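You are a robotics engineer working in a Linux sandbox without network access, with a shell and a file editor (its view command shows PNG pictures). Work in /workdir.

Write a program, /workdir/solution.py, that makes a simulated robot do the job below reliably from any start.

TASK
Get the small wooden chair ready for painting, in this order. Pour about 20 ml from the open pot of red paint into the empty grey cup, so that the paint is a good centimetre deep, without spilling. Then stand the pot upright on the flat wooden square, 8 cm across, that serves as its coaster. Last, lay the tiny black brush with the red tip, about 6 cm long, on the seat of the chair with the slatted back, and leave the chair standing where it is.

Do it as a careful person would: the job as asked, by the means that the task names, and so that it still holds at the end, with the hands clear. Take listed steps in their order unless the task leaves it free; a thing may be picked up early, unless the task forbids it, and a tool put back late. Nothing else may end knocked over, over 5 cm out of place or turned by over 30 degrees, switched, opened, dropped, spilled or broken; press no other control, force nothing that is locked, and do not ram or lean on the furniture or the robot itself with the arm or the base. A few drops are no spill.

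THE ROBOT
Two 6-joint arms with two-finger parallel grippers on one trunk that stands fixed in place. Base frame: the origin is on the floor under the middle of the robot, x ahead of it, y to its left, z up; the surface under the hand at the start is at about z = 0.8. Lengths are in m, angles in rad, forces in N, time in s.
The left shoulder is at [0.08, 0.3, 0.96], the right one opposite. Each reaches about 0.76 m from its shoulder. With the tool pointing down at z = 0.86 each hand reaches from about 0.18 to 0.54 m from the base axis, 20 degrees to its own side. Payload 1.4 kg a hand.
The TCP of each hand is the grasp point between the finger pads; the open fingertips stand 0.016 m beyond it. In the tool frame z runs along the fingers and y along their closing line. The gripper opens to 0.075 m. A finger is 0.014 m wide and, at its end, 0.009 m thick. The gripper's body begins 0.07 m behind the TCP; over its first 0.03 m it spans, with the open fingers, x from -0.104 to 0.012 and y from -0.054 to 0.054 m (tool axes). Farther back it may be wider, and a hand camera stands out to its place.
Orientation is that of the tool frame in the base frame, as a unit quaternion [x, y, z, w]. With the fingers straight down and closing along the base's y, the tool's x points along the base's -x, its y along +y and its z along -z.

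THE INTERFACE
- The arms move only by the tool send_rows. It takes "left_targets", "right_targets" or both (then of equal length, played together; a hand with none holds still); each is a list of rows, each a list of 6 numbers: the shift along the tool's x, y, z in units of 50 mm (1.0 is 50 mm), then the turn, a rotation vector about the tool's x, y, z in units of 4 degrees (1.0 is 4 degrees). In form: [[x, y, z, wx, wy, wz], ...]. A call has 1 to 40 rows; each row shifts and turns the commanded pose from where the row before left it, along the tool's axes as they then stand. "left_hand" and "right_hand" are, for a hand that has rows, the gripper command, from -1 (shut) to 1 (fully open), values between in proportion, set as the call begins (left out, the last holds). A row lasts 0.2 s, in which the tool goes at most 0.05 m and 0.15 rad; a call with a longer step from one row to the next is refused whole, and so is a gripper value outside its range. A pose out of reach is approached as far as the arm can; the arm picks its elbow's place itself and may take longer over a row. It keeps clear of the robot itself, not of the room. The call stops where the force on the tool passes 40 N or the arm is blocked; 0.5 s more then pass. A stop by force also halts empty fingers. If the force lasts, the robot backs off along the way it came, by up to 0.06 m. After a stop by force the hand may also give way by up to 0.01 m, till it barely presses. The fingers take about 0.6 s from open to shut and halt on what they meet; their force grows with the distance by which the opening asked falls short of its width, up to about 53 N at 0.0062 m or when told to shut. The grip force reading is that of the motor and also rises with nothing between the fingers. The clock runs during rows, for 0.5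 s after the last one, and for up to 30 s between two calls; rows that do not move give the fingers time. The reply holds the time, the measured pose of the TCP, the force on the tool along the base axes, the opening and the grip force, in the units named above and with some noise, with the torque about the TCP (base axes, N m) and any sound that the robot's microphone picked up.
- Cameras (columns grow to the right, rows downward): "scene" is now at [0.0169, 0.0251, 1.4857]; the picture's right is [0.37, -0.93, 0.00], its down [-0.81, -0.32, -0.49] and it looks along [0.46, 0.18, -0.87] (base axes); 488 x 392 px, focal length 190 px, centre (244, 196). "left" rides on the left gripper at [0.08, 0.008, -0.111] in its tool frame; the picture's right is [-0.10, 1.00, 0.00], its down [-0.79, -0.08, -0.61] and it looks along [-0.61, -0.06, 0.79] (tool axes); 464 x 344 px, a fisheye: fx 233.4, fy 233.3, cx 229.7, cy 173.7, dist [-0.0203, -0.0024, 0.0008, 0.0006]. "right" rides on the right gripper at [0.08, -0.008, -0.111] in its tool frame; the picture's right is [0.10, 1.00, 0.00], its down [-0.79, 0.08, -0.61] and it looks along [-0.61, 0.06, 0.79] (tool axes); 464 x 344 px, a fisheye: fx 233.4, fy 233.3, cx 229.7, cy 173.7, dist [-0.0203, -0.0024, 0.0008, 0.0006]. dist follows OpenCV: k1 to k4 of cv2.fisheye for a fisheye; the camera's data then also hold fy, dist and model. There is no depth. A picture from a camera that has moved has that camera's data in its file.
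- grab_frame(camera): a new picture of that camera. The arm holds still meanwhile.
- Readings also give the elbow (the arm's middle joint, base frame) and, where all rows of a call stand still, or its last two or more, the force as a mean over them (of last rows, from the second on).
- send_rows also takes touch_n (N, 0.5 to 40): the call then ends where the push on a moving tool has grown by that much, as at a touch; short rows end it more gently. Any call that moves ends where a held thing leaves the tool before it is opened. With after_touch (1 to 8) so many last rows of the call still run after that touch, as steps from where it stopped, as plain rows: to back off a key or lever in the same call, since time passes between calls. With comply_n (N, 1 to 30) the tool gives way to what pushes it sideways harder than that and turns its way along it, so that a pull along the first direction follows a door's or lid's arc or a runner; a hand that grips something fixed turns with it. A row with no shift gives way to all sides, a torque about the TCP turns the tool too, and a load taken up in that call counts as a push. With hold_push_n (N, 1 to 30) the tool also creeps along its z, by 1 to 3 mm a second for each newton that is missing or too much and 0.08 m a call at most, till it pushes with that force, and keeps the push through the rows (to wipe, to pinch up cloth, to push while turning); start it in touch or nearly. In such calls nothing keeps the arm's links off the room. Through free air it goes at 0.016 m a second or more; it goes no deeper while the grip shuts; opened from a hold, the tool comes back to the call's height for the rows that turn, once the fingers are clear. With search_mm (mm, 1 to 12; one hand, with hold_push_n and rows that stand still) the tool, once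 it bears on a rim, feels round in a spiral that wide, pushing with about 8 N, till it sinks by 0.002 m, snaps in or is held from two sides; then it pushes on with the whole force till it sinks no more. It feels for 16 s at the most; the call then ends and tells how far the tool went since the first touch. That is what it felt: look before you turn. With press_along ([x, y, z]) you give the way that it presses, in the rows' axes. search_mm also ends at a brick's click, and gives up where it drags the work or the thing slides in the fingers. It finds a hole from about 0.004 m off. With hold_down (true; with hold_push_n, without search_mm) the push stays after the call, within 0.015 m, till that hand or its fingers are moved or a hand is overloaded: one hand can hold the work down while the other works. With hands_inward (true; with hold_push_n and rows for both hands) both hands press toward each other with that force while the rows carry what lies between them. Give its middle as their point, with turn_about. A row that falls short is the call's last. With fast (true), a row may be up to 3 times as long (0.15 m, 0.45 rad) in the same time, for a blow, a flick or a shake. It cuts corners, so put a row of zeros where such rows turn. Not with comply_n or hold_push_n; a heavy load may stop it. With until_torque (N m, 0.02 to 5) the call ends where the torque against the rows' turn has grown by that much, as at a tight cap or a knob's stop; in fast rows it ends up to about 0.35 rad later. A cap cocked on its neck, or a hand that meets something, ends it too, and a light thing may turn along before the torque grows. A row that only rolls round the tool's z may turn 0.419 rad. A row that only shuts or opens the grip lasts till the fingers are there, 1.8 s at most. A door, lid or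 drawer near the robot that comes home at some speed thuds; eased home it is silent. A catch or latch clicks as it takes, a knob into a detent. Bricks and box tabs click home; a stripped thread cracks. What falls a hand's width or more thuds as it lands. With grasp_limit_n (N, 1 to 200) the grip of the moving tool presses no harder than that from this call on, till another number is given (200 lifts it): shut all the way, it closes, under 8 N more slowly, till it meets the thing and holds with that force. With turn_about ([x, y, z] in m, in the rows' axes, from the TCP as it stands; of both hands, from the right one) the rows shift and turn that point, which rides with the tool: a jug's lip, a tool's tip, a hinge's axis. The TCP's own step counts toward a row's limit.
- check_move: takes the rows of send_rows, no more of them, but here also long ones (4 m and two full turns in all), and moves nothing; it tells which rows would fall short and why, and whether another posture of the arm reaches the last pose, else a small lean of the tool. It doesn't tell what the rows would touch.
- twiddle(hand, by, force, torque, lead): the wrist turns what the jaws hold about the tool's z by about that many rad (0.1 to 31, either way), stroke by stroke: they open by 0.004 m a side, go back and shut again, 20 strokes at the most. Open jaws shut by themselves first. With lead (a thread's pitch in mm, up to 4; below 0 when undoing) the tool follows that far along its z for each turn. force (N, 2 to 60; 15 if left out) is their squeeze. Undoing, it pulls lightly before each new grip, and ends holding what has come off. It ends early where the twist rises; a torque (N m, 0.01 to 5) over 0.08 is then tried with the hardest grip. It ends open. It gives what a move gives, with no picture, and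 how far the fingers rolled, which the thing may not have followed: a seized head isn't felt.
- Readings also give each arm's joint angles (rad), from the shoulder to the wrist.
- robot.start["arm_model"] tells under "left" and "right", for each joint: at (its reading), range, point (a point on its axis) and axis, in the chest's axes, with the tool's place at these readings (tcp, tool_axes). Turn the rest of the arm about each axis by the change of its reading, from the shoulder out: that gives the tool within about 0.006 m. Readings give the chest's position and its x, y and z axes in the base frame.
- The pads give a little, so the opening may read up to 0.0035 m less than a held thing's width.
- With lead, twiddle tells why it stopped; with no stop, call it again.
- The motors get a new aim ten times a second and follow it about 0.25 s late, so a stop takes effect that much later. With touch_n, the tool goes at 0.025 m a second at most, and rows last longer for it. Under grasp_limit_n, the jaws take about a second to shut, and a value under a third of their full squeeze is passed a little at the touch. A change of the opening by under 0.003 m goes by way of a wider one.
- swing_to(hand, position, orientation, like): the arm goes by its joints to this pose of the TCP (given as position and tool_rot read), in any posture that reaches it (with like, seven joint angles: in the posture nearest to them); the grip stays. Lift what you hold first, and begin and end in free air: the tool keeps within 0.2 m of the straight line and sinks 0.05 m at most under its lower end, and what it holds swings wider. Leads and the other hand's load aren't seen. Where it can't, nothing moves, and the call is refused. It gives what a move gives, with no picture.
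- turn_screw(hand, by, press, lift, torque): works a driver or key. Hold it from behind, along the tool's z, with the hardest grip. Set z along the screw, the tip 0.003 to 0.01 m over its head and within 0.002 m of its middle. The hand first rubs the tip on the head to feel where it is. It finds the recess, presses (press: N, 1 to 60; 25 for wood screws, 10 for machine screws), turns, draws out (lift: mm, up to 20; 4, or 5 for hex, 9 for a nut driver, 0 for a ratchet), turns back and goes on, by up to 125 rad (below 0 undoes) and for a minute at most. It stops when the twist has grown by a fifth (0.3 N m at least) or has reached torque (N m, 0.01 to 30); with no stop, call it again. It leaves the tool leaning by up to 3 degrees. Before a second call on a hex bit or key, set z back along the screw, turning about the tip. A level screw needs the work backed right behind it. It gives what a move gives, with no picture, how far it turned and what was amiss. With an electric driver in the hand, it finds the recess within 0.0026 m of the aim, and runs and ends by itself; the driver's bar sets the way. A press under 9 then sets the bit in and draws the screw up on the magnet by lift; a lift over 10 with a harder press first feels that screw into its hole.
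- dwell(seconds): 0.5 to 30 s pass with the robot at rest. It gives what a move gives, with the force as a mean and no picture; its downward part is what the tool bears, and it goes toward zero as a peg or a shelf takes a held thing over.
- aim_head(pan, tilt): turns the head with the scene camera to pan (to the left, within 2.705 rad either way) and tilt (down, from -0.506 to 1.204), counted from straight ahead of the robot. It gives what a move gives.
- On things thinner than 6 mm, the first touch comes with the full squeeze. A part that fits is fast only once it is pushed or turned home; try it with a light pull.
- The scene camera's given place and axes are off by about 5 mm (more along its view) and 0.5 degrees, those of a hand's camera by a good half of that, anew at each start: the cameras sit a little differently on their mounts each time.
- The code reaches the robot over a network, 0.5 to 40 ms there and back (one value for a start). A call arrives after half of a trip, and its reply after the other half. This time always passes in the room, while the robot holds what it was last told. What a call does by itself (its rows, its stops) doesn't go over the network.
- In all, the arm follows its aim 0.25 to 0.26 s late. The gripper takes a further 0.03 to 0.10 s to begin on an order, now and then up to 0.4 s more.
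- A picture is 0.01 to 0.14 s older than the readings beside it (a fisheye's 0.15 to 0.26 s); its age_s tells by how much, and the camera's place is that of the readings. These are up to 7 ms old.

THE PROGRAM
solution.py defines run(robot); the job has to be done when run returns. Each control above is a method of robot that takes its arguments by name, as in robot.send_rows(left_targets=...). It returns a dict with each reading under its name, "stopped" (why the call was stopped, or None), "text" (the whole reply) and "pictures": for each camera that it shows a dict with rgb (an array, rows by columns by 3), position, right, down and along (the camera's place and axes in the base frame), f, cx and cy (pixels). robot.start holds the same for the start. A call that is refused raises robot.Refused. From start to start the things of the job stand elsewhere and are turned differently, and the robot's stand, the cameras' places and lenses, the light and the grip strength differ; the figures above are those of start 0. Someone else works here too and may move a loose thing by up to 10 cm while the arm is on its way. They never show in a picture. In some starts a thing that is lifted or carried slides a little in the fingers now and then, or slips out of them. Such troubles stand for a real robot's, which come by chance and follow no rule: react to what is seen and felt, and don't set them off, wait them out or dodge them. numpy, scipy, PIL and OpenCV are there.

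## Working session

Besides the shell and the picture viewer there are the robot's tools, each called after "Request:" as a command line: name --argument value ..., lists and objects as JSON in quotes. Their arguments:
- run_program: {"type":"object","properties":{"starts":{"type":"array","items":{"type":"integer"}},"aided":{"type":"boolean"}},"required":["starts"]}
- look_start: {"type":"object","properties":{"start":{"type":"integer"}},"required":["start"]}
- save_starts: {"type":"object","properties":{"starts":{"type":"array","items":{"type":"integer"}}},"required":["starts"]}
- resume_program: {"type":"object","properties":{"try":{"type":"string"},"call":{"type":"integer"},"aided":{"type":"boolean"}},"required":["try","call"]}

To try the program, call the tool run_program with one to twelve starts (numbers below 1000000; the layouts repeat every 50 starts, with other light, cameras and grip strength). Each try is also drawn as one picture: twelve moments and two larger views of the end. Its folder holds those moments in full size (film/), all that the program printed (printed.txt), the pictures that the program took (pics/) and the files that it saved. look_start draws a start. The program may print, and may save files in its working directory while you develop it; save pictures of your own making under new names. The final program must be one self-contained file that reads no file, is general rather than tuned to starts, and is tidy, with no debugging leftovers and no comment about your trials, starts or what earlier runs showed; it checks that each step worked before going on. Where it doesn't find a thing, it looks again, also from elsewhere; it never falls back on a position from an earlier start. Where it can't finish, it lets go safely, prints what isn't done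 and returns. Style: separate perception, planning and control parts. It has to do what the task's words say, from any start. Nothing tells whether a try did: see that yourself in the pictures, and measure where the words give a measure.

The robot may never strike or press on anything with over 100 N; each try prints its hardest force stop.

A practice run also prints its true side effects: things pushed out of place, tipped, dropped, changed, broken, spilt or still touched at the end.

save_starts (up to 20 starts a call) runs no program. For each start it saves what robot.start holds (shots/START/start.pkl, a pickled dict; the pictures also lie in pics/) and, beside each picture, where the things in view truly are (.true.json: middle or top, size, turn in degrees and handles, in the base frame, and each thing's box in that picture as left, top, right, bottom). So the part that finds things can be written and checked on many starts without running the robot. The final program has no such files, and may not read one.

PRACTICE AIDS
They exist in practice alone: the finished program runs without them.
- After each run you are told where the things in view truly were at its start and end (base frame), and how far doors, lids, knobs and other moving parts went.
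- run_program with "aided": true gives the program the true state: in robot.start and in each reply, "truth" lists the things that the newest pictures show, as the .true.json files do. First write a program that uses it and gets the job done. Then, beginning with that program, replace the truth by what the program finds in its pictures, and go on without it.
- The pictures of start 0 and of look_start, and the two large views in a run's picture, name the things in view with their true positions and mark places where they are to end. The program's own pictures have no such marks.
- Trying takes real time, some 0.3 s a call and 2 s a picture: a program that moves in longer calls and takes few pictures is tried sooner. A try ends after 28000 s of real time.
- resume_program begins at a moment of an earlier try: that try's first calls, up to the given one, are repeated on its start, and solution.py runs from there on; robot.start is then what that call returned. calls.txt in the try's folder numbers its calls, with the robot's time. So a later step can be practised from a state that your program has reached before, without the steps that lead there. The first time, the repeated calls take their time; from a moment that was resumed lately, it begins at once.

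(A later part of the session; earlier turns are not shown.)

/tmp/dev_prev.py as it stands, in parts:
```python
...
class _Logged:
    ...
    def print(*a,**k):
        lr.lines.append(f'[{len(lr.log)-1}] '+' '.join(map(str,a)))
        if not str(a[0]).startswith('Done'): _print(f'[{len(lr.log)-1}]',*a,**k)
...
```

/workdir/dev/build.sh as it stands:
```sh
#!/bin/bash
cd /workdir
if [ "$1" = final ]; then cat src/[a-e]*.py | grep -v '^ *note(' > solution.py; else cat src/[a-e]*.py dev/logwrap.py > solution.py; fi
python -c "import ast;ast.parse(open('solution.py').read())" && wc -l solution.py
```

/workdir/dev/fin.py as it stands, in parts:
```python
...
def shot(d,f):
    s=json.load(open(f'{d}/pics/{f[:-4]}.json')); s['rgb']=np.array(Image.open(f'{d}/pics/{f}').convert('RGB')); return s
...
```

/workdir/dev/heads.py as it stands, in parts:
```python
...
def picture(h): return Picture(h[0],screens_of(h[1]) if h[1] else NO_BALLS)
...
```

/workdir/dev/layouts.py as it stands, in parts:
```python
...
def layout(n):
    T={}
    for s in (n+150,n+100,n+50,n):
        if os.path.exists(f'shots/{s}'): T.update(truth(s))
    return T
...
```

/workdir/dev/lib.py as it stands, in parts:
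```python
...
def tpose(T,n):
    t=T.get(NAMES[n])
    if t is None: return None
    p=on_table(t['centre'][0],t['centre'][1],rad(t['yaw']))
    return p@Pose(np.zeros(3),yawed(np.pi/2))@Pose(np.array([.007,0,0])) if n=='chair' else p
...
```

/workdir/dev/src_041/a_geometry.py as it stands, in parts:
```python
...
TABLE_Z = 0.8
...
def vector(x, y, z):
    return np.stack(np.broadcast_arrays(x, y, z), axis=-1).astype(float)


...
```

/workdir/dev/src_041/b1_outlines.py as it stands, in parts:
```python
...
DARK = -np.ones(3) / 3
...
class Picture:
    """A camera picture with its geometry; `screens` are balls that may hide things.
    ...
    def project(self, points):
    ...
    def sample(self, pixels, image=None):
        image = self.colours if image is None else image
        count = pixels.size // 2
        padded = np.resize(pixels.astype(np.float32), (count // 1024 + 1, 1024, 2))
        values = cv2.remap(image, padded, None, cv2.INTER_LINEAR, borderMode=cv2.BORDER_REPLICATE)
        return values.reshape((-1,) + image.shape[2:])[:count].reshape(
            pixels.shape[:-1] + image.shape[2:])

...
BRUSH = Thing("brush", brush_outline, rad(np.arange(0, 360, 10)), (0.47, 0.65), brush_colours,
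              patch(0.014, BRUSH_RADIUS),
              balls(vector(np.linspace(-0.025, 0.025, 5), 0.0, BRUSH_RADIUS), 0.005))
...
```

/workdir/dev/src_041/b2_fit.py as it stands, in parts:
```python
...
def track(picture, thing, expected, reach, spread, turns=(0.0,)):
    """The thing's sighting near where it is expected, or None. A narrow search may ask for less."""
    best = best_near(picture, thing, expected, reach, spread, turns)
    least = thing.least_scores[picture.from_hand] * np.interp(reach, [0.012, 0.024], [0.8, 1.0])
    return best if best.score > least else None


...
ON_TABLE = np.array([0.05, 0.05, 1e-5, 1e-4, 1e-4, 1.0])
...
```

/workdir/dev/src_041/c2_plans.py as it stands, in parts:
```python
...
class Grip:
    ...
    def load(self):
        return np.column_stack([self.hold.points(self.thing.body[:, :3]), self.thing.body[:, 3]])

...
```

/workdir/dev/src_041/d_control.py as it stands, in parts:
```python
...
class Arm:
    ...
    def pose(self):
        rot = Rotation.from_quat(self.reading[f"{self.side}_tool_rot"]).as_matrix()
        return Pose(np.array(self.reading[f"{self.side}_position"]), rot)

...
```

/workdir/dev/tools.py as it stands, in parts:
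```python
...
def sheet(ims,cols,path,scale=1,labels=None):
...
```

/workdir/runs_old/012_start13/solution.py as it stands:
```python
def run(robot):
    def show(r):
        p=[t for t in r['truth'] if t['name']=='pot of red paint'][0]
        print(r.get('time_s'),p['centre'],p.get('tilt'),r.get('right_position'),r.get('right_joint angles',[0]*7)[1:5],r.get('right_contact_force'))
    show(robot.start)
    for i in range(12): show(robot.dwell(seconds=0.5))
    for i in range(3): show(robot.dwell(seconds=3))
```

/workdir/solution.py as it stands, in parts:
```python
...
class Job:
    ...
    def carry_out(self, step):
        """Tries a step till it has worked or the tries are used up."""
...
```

Request:
run_program --starts '[619,720,821,923,1024,1125,1226,1327,1428,1529,1631,1732]'

```text
start 619: the program ran to its end; ended at 1066 s after 346 calls; force stops 0; side effects: none; picture: runs/041_start619/film.png
truly, at the start (base frame, m): pot of red paint middle [0.546, -0.081, 0.823], turned 70.0 degrees; paint mixing cup middle [0.477, 0.004, 0.823], turned -25.0 degrees; seat blank middle [0.532, -0.293, 0.804], turned -114.0 degrees; stubby brush middle [0.302, 0.18, 0.802], turned 80.0 degrees; small wooden chair middle [0.401, 0.22, 0.885], turned -127.0 degrees; rinsing glass middle [0.615, 0.305, 0.846], turned 180.0 degrees; lid of the green paint middle [0.62, 0.195, 0.845], turned 180.0 degrees; pot of green paint middle [0.62, 0.195, 0.823], turned 180.0 degrees; model table middle [0.66, 0.425, 0.85], turned 172.0 degrees; lid of the blue paint middle [0.7, 0.195, 0.845], turned 180.0 degrees; pot of blue paint middle [0.7, 0.195, 0.823], turned 180.0 degrees; lid of the red paint middle [0.65, 0.1, 0.806], turned -180.0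 degrees; red art brush middle [0.775, 0.265, 0.805], turned 3.0 degrees; blue art brush middle [0.78, 0.305, 0.805], turned -3.0 degrees; model stool middle [0.83, 0.39, 0.837], turned -168.0 degrees; beeswax block middle [0.625, 0.64, 0.811], turned -85.0 degrees
truly, at the end (base frame, m): pot of red paint middle [0.531, -0.289, 0.832], turned 63.0 degrees; paint mixing cup middle [0.477, 0.004, 0.823], turned -25.0 degrees; seat blank middle [0.532, -0.293, 0.804], turned -114.0 degrees; stubby brush middle [0.298, 0.18, 0.802], turned 84.0 degrees; small wooden chair middle [0.401, 0.22, 0.885], turned -127.0 degrees
truly, parts that move: teach arm fore link turns from 0 (shut) to 100 (open) degrees: 0 at the start, 0 to 0 on the way, 0 at the end; teach arm hand turns from 0 (shut) to 110 (open) degrees: 0 at the start, 0 to 0 on the way, 0 at the end; teach arm upper link turns from 0 (shut) to 60 (open) degrees: -0 at the start, -0 to -0 on the way, -0 at the end; teach arm swivel turns from 0 (shut) to -45 (open) degrees: -0 at the start, -0 to -0 on the way, -0 at the end
Trying again: the right arm stopped: stopped in row 9 (right hand): the held thing left the tool; the commanded pose is now the measured one.
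Done: pouring the paint.
Done: standing the pot on its coaster.
Trying again: the brush is not in the hand.
Trying again: the brush is not in the hand.
Trying again: the brush is not in the hand.
Trying again: the brush is not in the hand.
Trying again: the brush is not in the hand.
Trying again: the brush is not in the hand.
Trying again: the brush is not in the hand.
Trying again: the brush is not in the hand.
Trying again: the brush is not in the hand.
Trying again: the brush is not in the hand.
Not done: laying the brush on the chair.

start 720: the program ran to its end; ended at 435 s after 192 calls; force stops 0; side effects: none; picture: runs/041_start720/film.png
truly, at the start (base frame, m): pot of red paint middle [0.575, -0.003, 0.823], turned 163.0 degrees; paint mixing cup middle [0.562, 0.176, 0.823], turned 20.0 degrees; seat blank middle [0.574, -0.27, 0.804], turned 136.0 degrees; stubby brush middle [0.451, 0.098, 0.802], turned -74.0 degrees; small wooden chair middle [0.537, 0.421, 0.885], turned 133.0 degrees; rinsing glass middle [0.665, 0.355, 0.846], turned 180.0 degrees; lid of the green paint middle [0.67, 0.245, 0.845], turned 180.0 degrees; pot of green paint middle [0.67, 0.245, 0.823], turned 180.0 degrees; lid of the red paint middle [0.7, 0.15, 0.806], turned -180.0 degrees; model table middle [0.71, 0.475, 0.85], turned 172.0 degrees; lid of the blue paint middle [0.75, 0.245, 0.845], turned 180.0 degrees; pot of blue paint middle [0.75, 0.245, 0.823], turned 180.0 degrees; red art brush middle [0.825, 0.315, 0.805], turned 3.0 degrees
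truly, at the end (base frame, m): pot of red paint middle [0.579, -0.267, 0.832], turned 29.0 degrees; paint mixing cup middle [0.562, 0.176, 0.823], turned 20.0 degrees; seat blank middle [0.574, -0.27, 0.804], turned 136.0 degrees; stubby brush middle [0.525, 0.409, 0.873], turned -30.0 degrees; small wooden chair middle [0.536, 0.421, 0.885], turned 133.0 degrees
truly, parts that move: teach arm hand turns from 0 (shut) to 110 (open) degrees: 0 at the start, 0 to 0 on the way, 0 at the end; teach arm fore link turns from 0 (shut) to 100 (open) degrees: 0 at the start, 0 to 0 on the way, 0 at the end; teach arm upper link turns from 0 (shut) to 60 (open) degrees: -0 at the start, -0 to -0 on the way, -0 at the end
Done: pouring the paint.
Done: standing the pot on its coaster.
Done: laying the brush on the chair.

start 821: the program ran to its end; ended at 386 s after 154 calls; force stops 0; side effects: none; picture: runs/041_start821/film.png
truly, at the start (base frame, m): pot of red paint middle [0.438, 0.01, 0.823], turned 164.0 degrees; paint mixing cup middle [0.428, 0.153, 0.823], turned -130.0 degrees; seat blank middle [0.629, 0.013, 0.804], turned -49.0 degrees; stubby brush middle [0.462, 0.238, 0.802], turned -156.0 degrees; small wooden chair middle [0.562, 0.234, 0.885], turned 147.0 degrees; lid of the green paint middle [0.67, 0.295, 0.845], turned 180.0 degrees; pot of green paint middle [0.67, 0.295, 0.823], turned 180.0 degrees; rinsing glass middle [0.665, 0.405, 0.846], turned 180.0 degrees; lid of the red paint middle [0.7, 0.2, 0.806], turned -180.0 degrees; lid of the blue paint middle [0.75, 0.295, 0.845], turned 180.0 degrees; pot of blue paint middle [0.75, 0.295, 0.823], turned 180.0 degrees; model table middle [0.71, 0.525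, 0.85], turned 172.0 degrees
truly, at the end (base frame, m): pot of red paint middle [0.623, 0.022, 0.832], turned -150.0 degrees; paint mixing cup middle [0.428, 0.153, 0.823], turned -130.0 degrees; seat blank middle [0.63, 0.012, 0.804], turned -49.0 degrees; stubby brush middle [0.547, 0.223, 0.873], turned 177.0 degrees; small wooden chair middle [0.563, 0.234, 0.885], turned 147.0 degrees
truly, parts that move: teach arm fore link turns from 0 (shut) to 100 (open) degrees: 0 at the start, 0 to 0 on the way, 0 at the end; teach arm hand turns from 0 (shut) to 110 (open) degrees: 0 at the start, 0 to 0 on the way, 0 at the end; teach arm upper link turns from 0 (shut) to 60 (open) degrees: -0 at the start, -0 to -0 on the way, -0 at the end; teach arm swivel turns from 0 (shut) to -45 (open) degrees: -0 at the start, -0 to -0 on the way, -0 at the end
Done: pouring the paint.
Done: standing the pot on its coaster.
Done: laying the brush on the chair.

start 923: the program ran to its end; ended at 472 s after 194 calls; force stops 0; side effects: none; picture: runs/041_start923/film.png
truly, at the start (base frame, m): pot of red paint middle [0.574, -0.013, 0.823], turned 130.0 degrees; paint mixing cup middle [0.515, 0.138, 0.823], turned -149.0 degrees; seat blank middle [0.645, -0.201, 0.804], turned 129.0 degrees; stubby brush middle [0.431, 0.125, 0.802], turned -54.0 degrees; small wooden chair middle [0.497, 0.253, 0.885], turned 80.0 degrees; rinsing glass middle [0.715, 0.355, 0.846], turned 180.0 degrees; lid of the green paint middle [0.72, 0.245, 0.845], turned 180.0 degrees; pot of green paint middle [0.72, 0.245, 0.823], turned 180.0 degrees; lid of the red paint middle [0.75, 0.15, 0.806], turned -180.0 degrees; model table middle [0.76,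 0.475, 0.85], turned 172.0 degrees; lid of the blue paint middle [0.8, 0.245, 0.845], turned 180.0 degrees; pot of blue paint middle [0.8, 0.245, 0.823], turned 180.0 degrees
truly, at the end (base frame, m): pot of red paint middle [0.653, -0.198, 0.832], turned -84.0 degrees; paint mixing cup middle [0.515, 0.138, 0.823], turned -149.0 degrees; seat blank middle [0.645, -0.201, 0.804], turned 129.0 degrees; stubby brush middle [0.48, 0.257, 0.873], turned 61.0 degrees; small wooden chair middle [0.494, 0.253, 0.885], turned 80.0 degrees
truly, parts that move: teach arm fore link turns from 0 (shut) to 100 (open) degrees: 0 at the start, 0 to 0 on the way, 0 at the end
Done: pouring the paint.
Trying again: there is no way to bring the pot to the coaster.
Done: standing the pot on its coaster.
Done: laying the brush on the chair.

start 1024: the program ran to its end; ended at 452 s after 193 calls; force stops 0; side effects: none; picture: runs/041_start1024/film.png
truly, at the start (base frame, m): pot of red paint middle [0.483, -0.088, 0.823], turned -42.0 degrees; paint mixing cup middle [0.547, 0.056, 0.823], turned 17.0 degrees; seat blank middle [0.6, -0.212, 0.804], turned 112.0 degrees; stubby brush middle [0.45, 0.056, 0.802], turned 150.0 degrees; small wooden chair middle [0.49, 0.279, 0.885], turned -129.0 degrees; rinsing glass middle [0.715, 0.305, 0.846], turned 180.0 degrees; lid of the green paint middle [0.72, 0.195, 0.845], turned 180.0 degrees; pot of green paint middle [0.72, 0.195, 0.823], turned 180.0 degrees
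truly, at the end (base frame, m): pot of red paint middle [0.6, -0.205, 0.832], turned -105.0 degrees; paint mixing cup middle [0.547, 0.056, 0.823], turned 17.0 degrees; seat blank middle [0.6, -0.212, 0.804], turned 111.0 degrees; stubby brush middle [0.499, 0.266, 0.873], turned -159.0 degrees; small wooden chair middle [0.493, 0.278, 0.885], turned -129.0 degrees
truly, parts that move: teach arm hand turns from 0 (shut) to 110 (open) degrees: 0 at the start, 0 to 0 on the way, 0 at the end; teach arm fore link turns from 0 (shut) to 100 (open) degrees: 0 at the start, 0 to 0 on the way, 0 at the end
Done: pouring the paint.
Done: standing the pot on its coaster.
Done: laying the brush on the chair.

start 1125: the program ran to its end; ended at 474 s after 203 calls; force stops 0; side effects: none; picture: runs/041_start1125/film.png
truly, at the start (base frame, m): pot of red paint middle [0.517, -0.068, 0.823], turned -160.0 degrees; paint mixing cup middle [0.478, 0.027, 0.823], turned -6.0 degrees; seat blank middle [0.598, -0.22, 0.804], turned -12.0 degrees; stubby brush middle [0.43, 0.101, 0.802], turned -65.0 degrees; small wooden chair middle [0.584, 0.343, 0.885], turned -139.0 degrees; rinsing glass middle [0.715, 0.355, 0.846], turned 180.0 degrees; lid of the green paint middle [0.72, 0.245, 0.845], turned 180.0 degrees; pot of green paint middle [0.72, 0.245, 0.823], turned 180.0 degrees; lid of the red paint middle [0.75, 0.15, 0.806], turned -180.0 degrees; model table middle [0.76, 0.475, 0.85], turned 172.0 degrees; lid of the blue paint middle [0.8, 0.245, 0.845], turned 180.0 degrees; pot of blue paint middle [0.8, 0.245, 0.823], turned 180.0 degrees
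truly, at the end (base frame, m): pot of red paint middle [0.602, -0.219, 0.832], turned 13.0 degrees; paint mixing cup middle [0.478, 0.027, 0.823], turned -6.0 degrees; seat blank middle [0.598, -0.22, 0.804], turned -12.0 degrees; stubby brush middle [0.598, 0.322, 0.873], turned 47.0 degrees; small wooden chair middle [0.584, 0.343, 0.885], turned -139.0 degrees
Done: pouring the paint.
Trying again: the right arm stopped: stopped in row 7 (right hand): the held thing left the tool; the commanded pose is now the measured one.
Trying again: the right arm stopped: stopped in row 10 (right hand): the held thing left the tool; the commanded pose is now the measured one.
Done: standing the pot on its coaster.
Done: laying the brush on the chair.

start 1226: the program ran to its end; ended at 290 s after 113 calls; force stops 0; side effects: none; picture: runs/041_start1226/film.png
truly, at the start (base frame, m): pot of red paint middle [0.477, -0.057, 0.823], turned -31.0 degrees; paint mixing cup middle [0.416, 0.075, 0.823], turned 12.0 degrees; seat blank middle [0.477, -0.179, 0.804], turned -39.0 degrees; stubby brush middle [0.381, 0.29, 0.802], turned 100.0 degrees; small wooden chair middle [0.449, 0.422, 0.885], turned 154.0 degrees; lid of the green paint middle [0.62, 0.295, 0.845], turned 180.0 degrees; pot of green paint middle [0.62, 0.295, 0.823], turned 180.0 degrees; rinsing glass middle [0.615, 0.405, 0.846], turned 180.0 degrees; lid of the red paint middle [0.65, 0.2, 0.806], turned -180.0 degrees; lid of the blue paint middle [0.7, 0.295, 0.845], turned 180.0 degrees; pot of blue paint middle [0.7, 0.295, 0.823], turned 180.0 degrees; model table middle [0.66, 0.525, 0.85], turned 172.0 degrees; red art brush middle [0.775, 0.365, 0.805],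 turned 3.0 degrees; blue art brush middle [0.78, 0.405, 0.805], turned -3.0 degrees; stirring stick middle [0.83, 0.245, 0.802], turned -4.0 degrees
truly, at the end (base frame, m): pot of red paint middle [0.474, -0.175, 0.832], turned 161.0 degrees; paint mixing cup middle [0.416, 0.075, 0.823], turned 12.0 degrees; seat blank middle [0.477, -0.179, 0.804], turned -39.0 degrees; stubby brush middle [0.441, 0.404, 0.873], turned 123.0 degrees; small wooden chair middle [0.449, 0.422, 0.885], turned 154.0 degrees
truly, parts that move: teach arm fore link turns from 0 (shut) to 100 (open) degrees: 0 at the start, 0 to 0 on the way, 0 at the end; teach arm hand turns from 0 (shut) to 110 (open) degrees: 0 at the start, 0 to 0 on the way, 0 at the end
Done: pouring the paint.
Done: standing the pot on its coaster.
Done: laying the brush on the chair.

start 1327: the program ran to its end; ended at 478 s after 219 calls; force stops 0; side effects: none; picture: runs/041_start1327/film.png
truly, at the start (base frame, m): pot of red paint middle [0.599, -0.165, 0.823], turned -48.0 degrees; paint mixing cup middle [0.525, -0.018, 0.823], turned 135.0 degrees; seat blank middle [0.638, -0.322, 0.804], turned -102.0 degrees; stubby brush middle [0.366, 0.003, 0.802], turned -82.0 degrees; small wooden chair middle [0.523, 0.339, 0.885], turned 151.0 degrees; rinsing glass middle [0.665, 0.305, 0.846], turned 180.0 degrees; lid of the green paint middle [0.67, 0.195, 0.845], turned 180.0 degrees; pot of green paint middle [0.67, 0.195, 0.823], turned 180.0 degrees; model table middle [0.71, 0.425, 0.85], turned 172.0 degrees; lid of the blue paint middle [0.75, 0.195, 0.845], turned 180.0 degrees; lid of the red paint middle [0.7, 0.1, 0.806], turned -180.0 degrees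; pot of blue paint middle [0.75, 0.195, 0.823], turned 180.0 degrees; beeswax block middle [0.675, 0.64, 0.811], turned -85.0 degrees; red art brush middle [0.825, 0.265, 0.805], turned 3.0 degrees
truly, at the end (base frame, m): pot of red paint middle [0.644, -0.322, 0.832], turned 148.0 degrees; paint mixing cup middle [0.525, -0.018, 0.823], turned 135.0 degrees; seat blank middle [0.638, -0.322, 0.804], turned -102.0 degrees; stubby brush middle [0.512, 0.322, 0.873], turned -12.0 degrees; small wooden chair middle [0.523, 0.339, 0.885], turned 150.0 degrees
truly, parts that move: teach arm fore link turns from 0 (shut) to 100 (open) degrees: 0 at the start, 0 to 0 on the way, 0 at the end; teach arm hand turns from 0 (shut) to 110 (open) degrees: 0 at the start, 0 to 0 on the way, 0 at the end; teach arm upper link turns from 0 (shut) to 60 (open) degrees: -0 at the start, -0 to -0 on the way, -0 at the end; teach arm swivel turns from 0 (shut) to -45 (open) degrees: -0 at the start, -0 to -0 on the way, -0 at the end; turntable plate turns from 0 (shut) to 90 (open) degrees: 0 at the start, 0 to 0 on the way, 0 at the end
Done: pouring the paint.
Trying again: the pot slid in the fingers and has been put back.
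Done: standing the pot on its coaster.
Done: laying the brush on the chair.

start 1428: the program ran to its end; ended at 404 s after 166 calls; force stops 0; side effects: none; picture: runs/041_start1428/film.png
truly, at the start (base frame, m): pot of red paint middle [0.377, -0.031, 0.823], turned -42.0 degrees; paint mixing cup middle [0.468, 0.127, 0.823], turned -5.0 degrees; seat blank middle [0.554, -0.209, 0.804], turned 169.0 degrees; stubby brush middle [0.474, 0.25, 0.802], turned 171.0 degrees; small wooden chair middle [0.51, 0.454, 0.885], turned -104.0 degrees; lid of the green paint middle [0.62, 0.295, 0.845], turned 180.0 degrees; pot of green paint middle [0.62, 0.295, 0.823], turned 180.0 degrees; rinsing glass middle [0.615, 0.405, 0.846], turned 180.0 degrees; lid of the red paint middle [0.65, 0.2, 0.806], turned -180.0 degrees; lid of the blue paint middle [0.7, 0.295, 0.845], turned 180.0 degrees; pot of blue paint middle [0.7, 0.295, 0.823], turned 180.0 degrees; model table middle [0.66, 0.525, 0.85], turned 172.0 degrees; red art brush middle [0.775, 0.365, 0.805], turned 3.0 degrees; blue art brush middle [0.78, 0.405, 0.805], turned -3.0 degrees; stirring stick middle [0.83, 0.245, 0.802], turned -4.0 degrees
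truly, at the end (base frame, m): pot of red paint middle [0.554, -0.21, 0.832], turned -92.0 degrees; paint mixing cup middle [0.468, 0.127, 0.823], turned -5.0 degrees; seat blank middle [0.555, -0.209, 0.804], turned 168.0 degrees; stubby brush middle [0.531, 0.441, 0.873], turned -97.0 degrees; small wooden chair middle [0.51, 0.454, 0.885], turned -104.0 degrees
truly, parts that move: teach arm fore link turns from 0 (shut) to 100 (open) degrees: 0 at the start, 0 to 0 on the way, 0 at the end; teach arm hand turns from 0 (shut) to 110 (open) degrees: 0 at the start, 0 to 0 on the way, 0 at the end; teach arm upper link turns from 0 (shut) to 60 (open) degrees: -0 at the start, -0 to -0 on the way, -0 at the end; turntable plate turns from 0 (shut) to 90 (open) degrees: 0 at the start, 0 to 0 on the way, 0 at the end
Done: pouring the paint.
Trying again: the right arm stopped: stopped in row 7 (right hand): the held thing left the tool; the commanded pose is now the measured one.
Done: standing the pot on its coaster.
Done: laying the brush on the chair.

start 1529: the program ran to its end; ended at 449 s after 188 calls; force stops 0; side effects: none; picture: runs/041_start1529/film.png
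truly, at the start (base frame, m): pot of red paint middle [0.572, -0.01, 0.823], turned 68.0 degrees; paint mixing cup middle [0.444, 0.143, 0.823], turned -23.0 degrees; seat blank middle [0.54, -0.234, 0.804], turned -132.0 degrees; stubby brush middle [0.475, 0.224, 0.802], turned -91.0 degrees; small wooden chair middle [0.522, 0.368, 0.885], turned -41.0 degrees; rinsing glass middle [0.665, 0.355, 0.846], turned 180.0 degrees; lid of the green paint middle [0.67, 0.245, 0.845], turned 180.0 degrees; pot of green paint middle [0.67, 0.245, 0.823], turned 180.0 degrees; lid of the red paint middle [0.7, 0.15, 0.806], turned -180.0 degrees; model table middle [0.71, 0.475, 0.85], turned 172.0 degrees
truly, at the end (base frame, m): pot of red paint middle [0.542, -0.23, 0.832], turned -130.0 degrees; paint mixing cup middle [0.444, 0.143, 0.823], turned -23.0 degrees; seat blank middle [0.54, -0.234, 0.804], turned -132.0 degrees; stubby brush middle [0.527, 0.376, 0.873], turned 162.0 degrees; small wooden chair middle [0.522, 0.369, 0.885], turned -41.0 degrees
truly, parts that move: teach arm fore link turns from 0 (shut) to 100 (open) degrees: 0 at the start, 0 to 0 on the way, 0 at the end; teach arm hand turns from 0 (shut) to 110 (open) degrees: 0 at the start, 0 to 0 on the way, 0 at the end; teach arm upper link turns from 0 (shut) to 60 (open) degrees: -0 at the start, -0 to -0 on the way, -0 at the end
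Done: pouring the paint.
Done: standing the pot on its coaster.
Done: laying the brush on the chair.

start 1631: the program ran to its end; ended at 382 s after 154 calls; force stops 0; side effects: none; picture: runs/041_start1631/film.png
truly, at the start (base frame, m): pot of red paint middle [0.4, -0.075, 0.823], turned 63.0 degrees; paint mixing cup middle [0.55, -0.079, 0.823], turned -14.0 degrees; seat blank middle [0.614, -0.207, 0.804], turned -101.0 degrees; stubby brush middle [0.482, 0.008, 0.802], turned -179.0 degrees; small wooden chair middle [0.444, 0.226, 0.885], turned -42.0 degrees; rinsing glass middle [0.665, 0.305, 0.846], turned 180.0 degrees; lid of the green paint middle [0.67, 0.195, 0.845], turned 180.0 degrees; pot of green paint middle [0.67, 0.195, 0.823], turned 180.0 degrees; model table middle [0.71, 0.425, 0.85], turned 172.0 degrees; lid of the blue paint middle [0.75, 0.195, 0.845], turned 180.0 degrees; lid of the red paint middle [0.7, 0.1, 0.806], turned -180.0 degrees; pot of blue paint middle [0.75, 0.195, 0.823], turned 180.0 degrees; beeswax block middle [0.675, 0.64, 0.811], turned -85.0 degrees; red art brush middle [0.825, 0.265, 0.805], turned 3.0 degrees
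truly, at the end (base frame, m): pot of red paint middle [0.619, -0.207, 0.832], turned 23.0 degrees; paint mixing cup middle [0.55, -0.079, 0.823], turned -14.0 degrees; seat blank middle [0.614, -0.207, 0.804], turned -101.0 degrees; stubby brush middle [0.457, 0.246, 0.873], turned 109.0 degrees; small wooden chair middle [0.446, 0.228, 0.885], turned -41.0 degrees
truly, parts that move: teach arm fore link turns from 0 (shut) to 100 (open) degrees: 0 at the start, 0 to 0 on the way, 0 at the end; teach arm upper link turns from 0 (shut) to 60 (open) degrees: -0 at the start, -0 to -0 on the way, -0 at the end; teach arm swivel turns from 0 (shut) to -45 (open) degrees: -0 at the start, -0 to -0 on the way, -0 at the end; teach arm hand turns from 0 (shut) to 110 (open) degrees: 0 at the start, 0 to 0 on the way, 0 at the end
Done: pouring the paint.
Done: standing the pot on its coaster.
Done: laying the brush on the chair.

start 1732: the program ran to its end; ended at 445 s after 200 calls; force stops 0; side effects: none; picture: runs/041_start1732/film.png
truly, at the start (base frame, m): pot of red paint middle [0.528, -0.19, 0.823], turned -91.0 degrees; paint mixing cup middle [0.591, 0.007, 0.823], turned 179.0 degrees; seat blank middle [0.653, -0.243, 0.804], turned -56.0 degrees; stubby brush middle [0.477, 0.041, 0.802], turned 132.0 degrees; small wooden chair middle [0.567, 0.414, 0.885], turned -151.0 degrees; rinsing glass middle [0.715, 0.355, 0.846], turned 180.0 degrees; lid of the green paint middle [0.72, 0.245, 0.845], turned 180.0 degrees; pot of green paint middle [0.72, 0.245, 0.823], turned 180.0 degrees; lid of the red paint middle [0.75, 0.15, 0.806], turned -180.0 degrees; model table middle [0.76, 0.475, 0.85], turned 172.0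 degrees; lid of the blue paint middle [0.8, 0.245, 0.845], turned 180.0 degrees; pot of blue paint middle [0.8, 0.245, 0.823], turned 180.0 degrees
truly, at the end (base frame, m): pot of red paint middle [0.651, -0.24, 0.832], turned -125.0 degrees; paint mixing cup middle [0.591, 0.007, 0.823], turned 179.0 degrees; seat blank middle [0.654, -0.243, 0.804], turned -57.0 degrees; stubby brush middle [0.575, 0.388, 0.873], turned -133.0 degrees; small wooden chair middle [0.567, 0.414, 0.885], turned -151.0 degrees
truly, parts that move: teach arm fore link turns from 0 (shut) to 100 (open) degrees: 0 at the start, 0 to 0 on the way, 0 at the end; teach arm hand turns from 0 (shut) to 110 (open) degrees: 0 at the start, 0 to 0 on the way, 0 at the end; teach arm upper link turns from 0 (shut) to 60 (open) degrees: -0 at the start, -0 to -0 on the way, -0 at the end; turntable plate turns from 0 (shut) to 90 (open) degrees: 0 at the start, 0 to 0 on the way, 0 at the end
Trying again: the pot slid in the fingers and has been put back.
Done: pouring the paint.
Trying again: the right arm stopped: stopped in row 7 (right hand): the held thing left the tool; the commanded pose is now the measured one.
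Done: standing the pot on its coaster.
Done: laying the brush on the chair.
```

```bash
cd /workdir && export OMP_NUM_THREADS=1 OPENBLAS_NUM_THREADS=1 && python - <<'E'
from dev.fin import *
d='runs/041_start619'; T=[];L=[]
calls=[l.split() for l in open(d+'/calls.txt')]
F=[f for f in sorted(os.listdir(d+'/pics')) if f.endswith('png') and f[:3]!='000']; G=[int(c[0]) for c in calls if 'grab_frame' in c]
use=[(f,g) for f,g in zip(F,G) if g>95]
print([(g,f[4]) for f,g in use][:30])
print(' '.join(f'{c[0]}:{c[1]}:{c[3][:4]}' for c in calls[100:160]))
k=[i for i,(f,g) in enumerate(use) if 'left' in f][0]
for f,g in [u for u in use[k:] if 'left' in u[0]][:8]:
    s=shot(d,f); T.append(cv2.resize(s['rgb'][:,60:404],(320,320),interpolation=cv2.INTER_AREA)[::-1,::-1]); L.append(g)
sheet(T,4,'pics/b.png',labels=L)
E
```

```text
[(97, 'r'), (101, 's'), (104, 'l'), (106, 'l'), (108, 'l'), (122, 'l'), (125, 's'), (128, 'l'), (130, 'l'), (132, 'l'), (147, 'l'), (150, 's'), (153, 'l'), (155, 'l'), (157, 'l'), (172, 'l'), (175, 's'), (178, 'l'), (180, 'l'), (182, 'l'), (197, 'l'), (200, 's'), (203, 'l'), (205, 'l'), (207, 'l'), (224, 'l'), (227, 's'), (230, 'l'), (232, 'l'), (234, 'l')]
101:287.6:grab 102:291.9:send 103:299.9:send 104:299.9:grab 105:307.3:send 106:307.3:grab 107:310.3:send 108:310.3:grab 109:312.3:send 110:313.9:send 111:315.4:send 112:316.9:send 113:318.7:send 114:320.2:send 115:325.7:send 116:327.7:send 117:329.6:send 118:331.7:send 119:333.7:send 120:341.5:send 121:349.1:send 122:349.2:grab 123:350.9:send 124:358.4:send 125:364.3:grab 126:370.3:send 127:379.3:send 128:379.3:grab 129:386.4:send 130:386.4:grab 131:389.2:send 132:389.2:grab 133:391.2:send 134:392.8:send 135:394.3:send 136:395.8:send 137:397.6:send 138:399.1:send 139:405.1:send 140:407.1:send 141:409.0:send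 142:411.2:send 143:413.1:send 144:420.9:send 145:430.4:send 146:431.7:send 147:431.8:grab 148:433.5:send 149:441.3:send 150:446.9:grab 151:453.4:send 152:462.3:send 153:462.3:grab 154:468.6:send 155:468.6:grab 156:471.3:send 157:471.3:grab 158:473.3:send 159:474.8:send 160:476.4:send
```

View /workdir/pics/b.png

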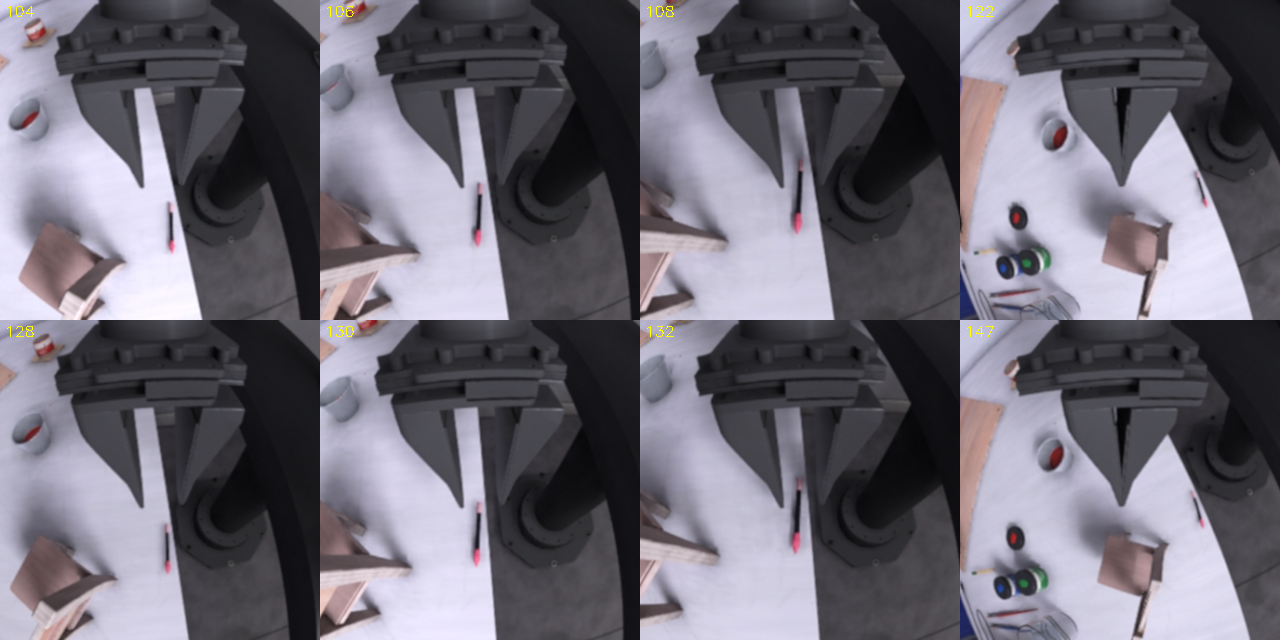

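```bash
cd /workdir && cat dev/only_brush.py dev/only_brush2.py; ls -d runs/*start19 runs/*start219 runs/*start69 runs/*start119 runs/*start169 2>/dev/null; cat > dev/only_brush3.py <<'E'

TRIES = 2
def _run(robot):
    job = Job(robot)
    print(job.carry_out(job.lay_brush))
    job.carry_out(job.withdraw)
E
dev/build.sh; cat dev/only_brush3.py >> solution.py
```

```text
Job.pour = lambda self: None
Job.stand_pot = lambda self: None
_lay = Job.lay_brush
def _lay2(self):
    _lay(self)
    self.search_seat()
Job.lay_brush = _lay2

Job.pour = lambda self: None
Job.stand_pot = lambda self: None
_lay = Job.lay_brush
def _lay2(self):
    if not self.scene.ground:
        self.survey(BRUSH); self.search_seat()
    _lay(self)
Job.lay_brush = _lay2
_grips = brush_grips
def brush_grips(side):
    return [g for g in _grips(side) if np.pi - g.hold.tilt > rad(28)]
runs/009_start19
runs/010_start19
runs/022_start19
runs/029_start219
2159 solution.py
```

Request:
resume_program --try "041_start619" --call 100 --aided true

```text
start 619: the program ran to its end; ended at 464 s after 52 calls; force stops 0; side effects: red paint tipped; spilled 28 ml or g; red paint was dropped, not set down; something was spilt; picture: runs/042_start619/film.png
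truly, at the start (base frame, m): pot of red paint middle [0.546, -0.081, 0.823], turned 70.0 degrees; paint mixing cup middle [0.477, 0.004, 0.823], turned -25.0 degrees; seat blank middle [0.532, -0.293, 0.804], turned -114.0 degrees; stubby brush middle [0.302, 0.18, 0.802], turned 80.0 degrees; small wooden chair middle [0.401, 0.22, 0.885], turned -127.0 degrees; rinsing glass middle [0.615, 0.305, 0.846], turned 180.0 degrees; lid of the green paint middle [0.62, 0.195, 0.845], turned 180.0 degrees; pot of green paint middle [0.62, 0.195, 0.823], turned 180.0 degrees; model table middle [0.66, 0.425, 0.85], turned 172.0 degrees; lid of the blue paint middle [0.7, 0.195, 0.845], turned 180.0 degrees; pot of blue paint middle [0.7, 0.195, 0.823], turned 180.0 degrees; lid of the red paint middle [0.65, 0.1, 0.806], turned -180.0 degrees; red art brush middle [0.775, 0.265, 0.805], turned 3.0 degrees; blue art brush middle [0.78, 0.305, 0.805], turned -3.0 degrees; model stool middle [0.83, 0.39, 0.837], turned -168.0 degrees; beeswax block middle [0.625, 0.64, 0.811], turned -85.0 degrees
truly, at the end (base frame, m): pot of red paint middle [0.481, -0.119, 0.823], turned 36.0 degrees; paint mixing cup middle [0.477, 0.004, 0.823], turned -25.0 degrees; seat blank middle [0.532, -0.293, 0.804], turned -114.0 degrees; stubby brush middle [0.3, 0.18, 0.802], turned 82.0 degrees; small wooden chair middle [0.401, 0.22, 0.885], turned -127.0 degrees
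truly, parts that move: teach arm fore link turns from 0 (shut) to 100 (open) degrees: 0 at the start, 0 to 0 on the way, 0 at the end; teach arm hand turns from 0 (shut) to 110 (open) degrees: 0 at the start, 0 to 0 on the way, 0 at the end; teach arm upper link turns from 0 (shut) to 60 (open) degrees: -0 at the start, -0 to -0 on the way, -0 at the end; teach arm swivel turns from 0 (shut) to -45 (open) degrees: -0 at the start, -0 to -0 on the way, -0 at the end
[24] Trying again: the brush is not in the hand.
[49] Trying again: the brush is not in the hand.
[50] False
```

View /workdir/runs/042_start619/film.png

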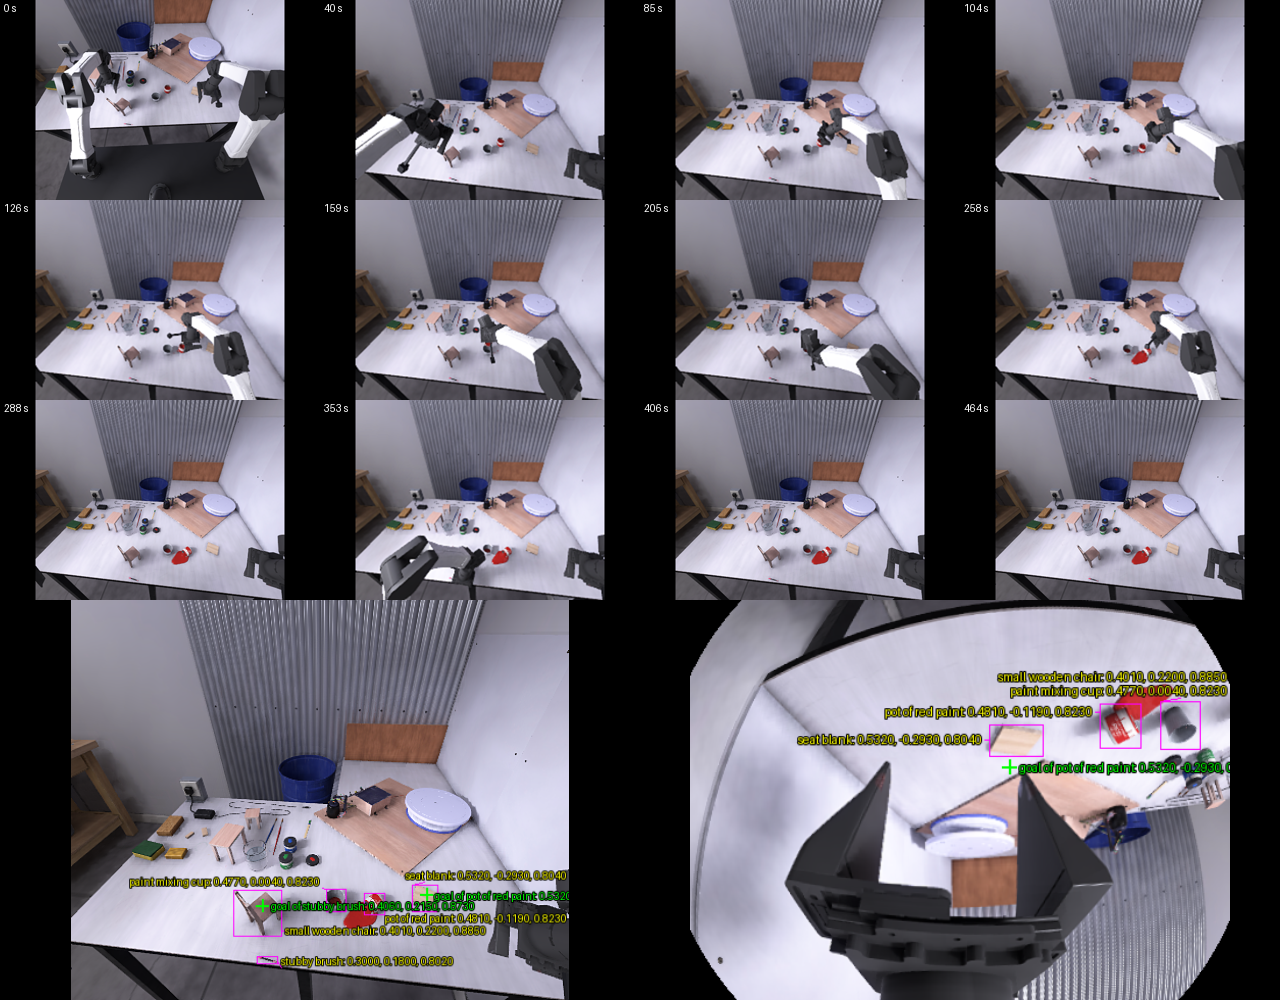

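```bash
cd /workdir && cut -c1-150 runs/042_start619/notes.txt | head -24; python - <<'E'
from dev.view import *
R=Run('042_start619')
for i,(k,a,r) in enumerate(R.L[:27]):
    if k=='send_rows' and i>10 and 'left_targets' in a: print(i,len(a['left_targets']),a.get('left_hand'),np.array(r['left_position'])*1000,'w',r['left_gripper_width']*1000,'f',r['left_grasp_force'],r['left_contact_force'])
E
```

```text
[1] travel 45. 4. 23.6 23.6 30.7
[4] scene cup[606.,301.,-5.] coaster[526.,-288.,-24.] brush[300.,181.,80.] chair[403.,213.,-37.]
[4] travel 45. 4. 79.2 45.1 54.6
[7] travel 45. 4. 55.5 45.1 79.2
[8] scene cup[606.,301.,-5.] coaster[526.,-288.,-24.] brush[300.,181.,80.] chair[403.,213.,-34.]
[8] fetch brush left pitch 10 lean 0 stop None
[9] plan 0.8
[9] travel 45. 4. 77.5 45.6 53.5
[11] sight brush 0.94 vis 1.00 d[-13.6,-1.2,-2.7] r[0.2,-0.,4.3] w24.0
[11] sight chair 0.47 vis 0.68 d[4.,3.1,-10.2] r[-2.3,0.1,-3.3] w24.0
[11] plan 0.8
[11] travel 45. 4. 54. 32.7 32.7
[13] sight brush 0.94 vis 1.00 d[2.3,4.2,-2.9] r[0.1,-0.,0.5] w24.0
[15] sight brush 0.89 vis 1.00 d[1.8,1.,0.] r[-0.1,0.,-0.2] w24.0
[24] Trying again: the brush is not in the hand.
[26] travel 45. 4. 67.6 45.5 76.7
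[27] travel 45. 4. 79.2 50.4 53.2
[31] travel 45. 4. 72.5 45.2 80.6
[32] sight chair 0.53 vis 0.99 d[-6.8,-1.2,-16.8] r[-1.9,0.8,4.3] w0.2
[32] seat None
[33] scene cup[606.,301.,-5.] coaster[526.,-288.,-24.] chair[407.,216.,-38.] brush[298.,181.,82.]
[33] fetch brush left pitch 10 lean 0 stop None
[34] plan 0.8
[34] travel 45. 4. 81.6 45.2 60.6
12 9 None [285.9 165.2 857. ] w 24.0 f 0.0 [-0.6, -0.8, 2.2]
14 10 None [287.9 175.3 824.7] w 24.0 f 0.0 [-2.8, 0.4, 1.6]
16 6 None [290.4 178.1 817.3] w 24.0 f 0.0 [0.2, -0.5, 2.8]
17 5 None [290.4 178.3 813.9] w 24.0 f 0.0 [0.1, 0.0, 1.7]
18 5 None [290.4 178.9 812.6] w 23.7 f 0.2 [-3.6, 1.9, 2.4]
19 5 None [290.5 178.2 812.3] w 23.7 f 0.0 [-0.5, -0.9, 4.3]
20 5 None [290.7 178.2 812.1] w 23.7 f 0.0 [-0.3, -2.0, 5.9]
21 5 None [290.5 178.4 812.3] w 23.7 f 0.0 [-1.0, 0.9, 4.5]
22 1 -1.0 [289.6 178.4 812.3] w 18.2 f 15.4 [-1.4, -0.6, 5.1]
23 7 None [290.5 176.5 825.8] w 0.2 f 21.4 [-1.2, 1.2, -1.9]
24 7 None [289.2 169.5 864.6] w 0.2 f 21.4 [0.6, 0.7, -2.1]
25 8 None [289.3 161.1 908.7] w 0.2 f 21.1 [1.0, 1.0, -2.0]
26 7 None [289.5 161.8 967.7] w 0.2 f 21.5 [-1.6, 1.1, -3.2]
```

```bash
cd /workdir && export OMP_NUM_THREADS=1 OPENBLAS_NUM_THREADS=1 && dev/build.sh && cat > dev/edge.py <<'E'
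from dev.fin import *
def front_edge(picture):
    ahead = np.arange(0.2, 0.5, 0.002)
    lanes = vector(ahead[:, None], np.arange(-0.1, 0.3, 0.02), TABLE_Z)
    light = np.median(-picture.sample(picture.project(lanes)) @ DARK, axis=1)
    return ahead[2:-2][np.argmax(light[4:] - light[:-4])]
def f(d):
    n=int(d.split('start')[1]); T=layout(n%50)
    x=[f for f in sorted(os.listdir(d+'/pics')) if f.endswith('scene.png') and f[:3]!='000'][0]
    P=Picture(shot(d,x)); e=front_edge(P); b=tpose(T,'brush')
    if b is None: return n%50,e,np.nan,np.nan,np.nan
    t=track(P,BRUSH,b,0.02,ON_TABLE)
    return n%50,e,b.pos[0],(t.pose.pos[0]-e if t else np.nan),np.degrees(b.yaw)
if __name__=='__main__':
    D=[d for r in ('026','027','028','029','030','031','032','037','038','039','041') for d in sorted(glob.glob(f'runs/{r}*')) if os.path.exists(d+'/pics')]
    with Pool(2) as p: O=np.array(p.map(f,D))
    print(len(O),np.sort((O[:,1]*1000).round()).astype(int).tolist())
    for n in np.unique(O[:,0]):
        o=O[O[:,0]==n]
        if np.nanmin(np.append(o[:,3],1))<.04: print(int(n),'brush x',o[0,2],'yaw',round(o[0,4]),'edge',o[:,1],'gap',(o[:,3]*1000).round(1))
E
python -m dev.edge
```

```text
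2159 solution.py
101 [282, 282, 286, 288, 288, 290, 290, 292, 292, 294, 294, 298, 300, 322, 326, 326, 328, 330, 330, 330, 330, 330, 334, 334, 336, 336, 336, 336, 336, 336, 336, 336, 338, 338, 338, 338, 338, 338, 340, 340, 340, 342, 342, 342, 342, 342, 342, 342, 342, 342, 344, 344, 344, 346, 346, 350, 352, 352, 370, 374, 374, 378, 378, 378, 378, 378, 380, 382, 382, 382, 384, 386, 388, 388, 388, 388, 388, 388, 390, 390, 390, 390, 390, 390, 392, 392, 392, 392, 394, 394, 396, 398, 398, 398, 398, 402, 406, 428, 434, 436, 438]
0 brush x 0.364 yaw 25 edge [0.338] gap [26.9]
5 brush x 0.36 yaw -105 edge [0.33  0.336] gap [23.5 21.2]
6 brush x 0.358 yaw -134 edge [0.34 0.33] gap [19.3 20.1]
13 brush x 0.428 yaw 172 edge [0.39  0.378] gap [41.  38.9]
17 brush x 0.429 yaw -36 edge [0.392 0.378] gap [39.8 40.6]
18 brush x 0.412 yaw -38 edge [0.382 0.39 ] gap [24.3 22.8]
19 brush x 0.302 yaw 80 edge [0.298 0.286] gap [13.3 14. ]
27 brush x 0.366 yaw -82 edge [0.34  0.342] gap [27.8 26.7]
30 brush x 0.369 yaw -97 edge [0.34  0.35  0.342] gap [30.9 31.3 31.1]
```

```bash
cd /workdir && export OMP_NUM_THREADS=1 OPENBLAS_NUM_THREADS=1 && python - <<'E'
from dev.view import *
import os
B=[];P=[]
for r in ('026','027','028','029','030','035','036','037','038','040'):
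  for d in sorted(glob.glob(f'runs/{r}*')):
    if not os.path.exists(d+'/log.pkl'): continue
    L=pickle.load(open(d+'/log.pkl','rb'))
    for i,(k,a,x) in enumerate(L):
        if k=='send_rows' and 'grasp_limit_n' in a:
            s='left' if 'left_targets' in a else 'right'
            (B if a['grasp_limit_n']<25 else P).append((round(x[s+'_gripper_width']*1000,1),round(L[i+2][2][s+'_gripper_width']*1000,1),d[5:]))
print(len(B),sorted(B)[:4],sorted(B)[-6:]); print(len(P),sorted(P)[:3],sorted(P)[-3:])
E
```

```text
72 [(2.7, 3.4, '037_start238'), (2.9, 3.0, '028_start33'), (3.0, 3.3, '027_start23'), (3.0, 3.4, '028_start35')] [(3.7, 3.7, '026_start20'), (3.7, 3.7, '026_start23'), (3.7, 3.7, '030_start205'), (3.7, 3.7, '030_start221'), (3.7, 3.7, '036_start145'), (3.7, 3.7, '038_start339')]
155 [(43.9, 43.9, '029_start210'), (44.0, 43.3, '029_start210'), (44.2, 44.2, '038_start304')] [(46.8, 46.8, '029_start219'), (46.9, 46.4, '038_start303'), (46.9, 46.5, '037_start245')]
```

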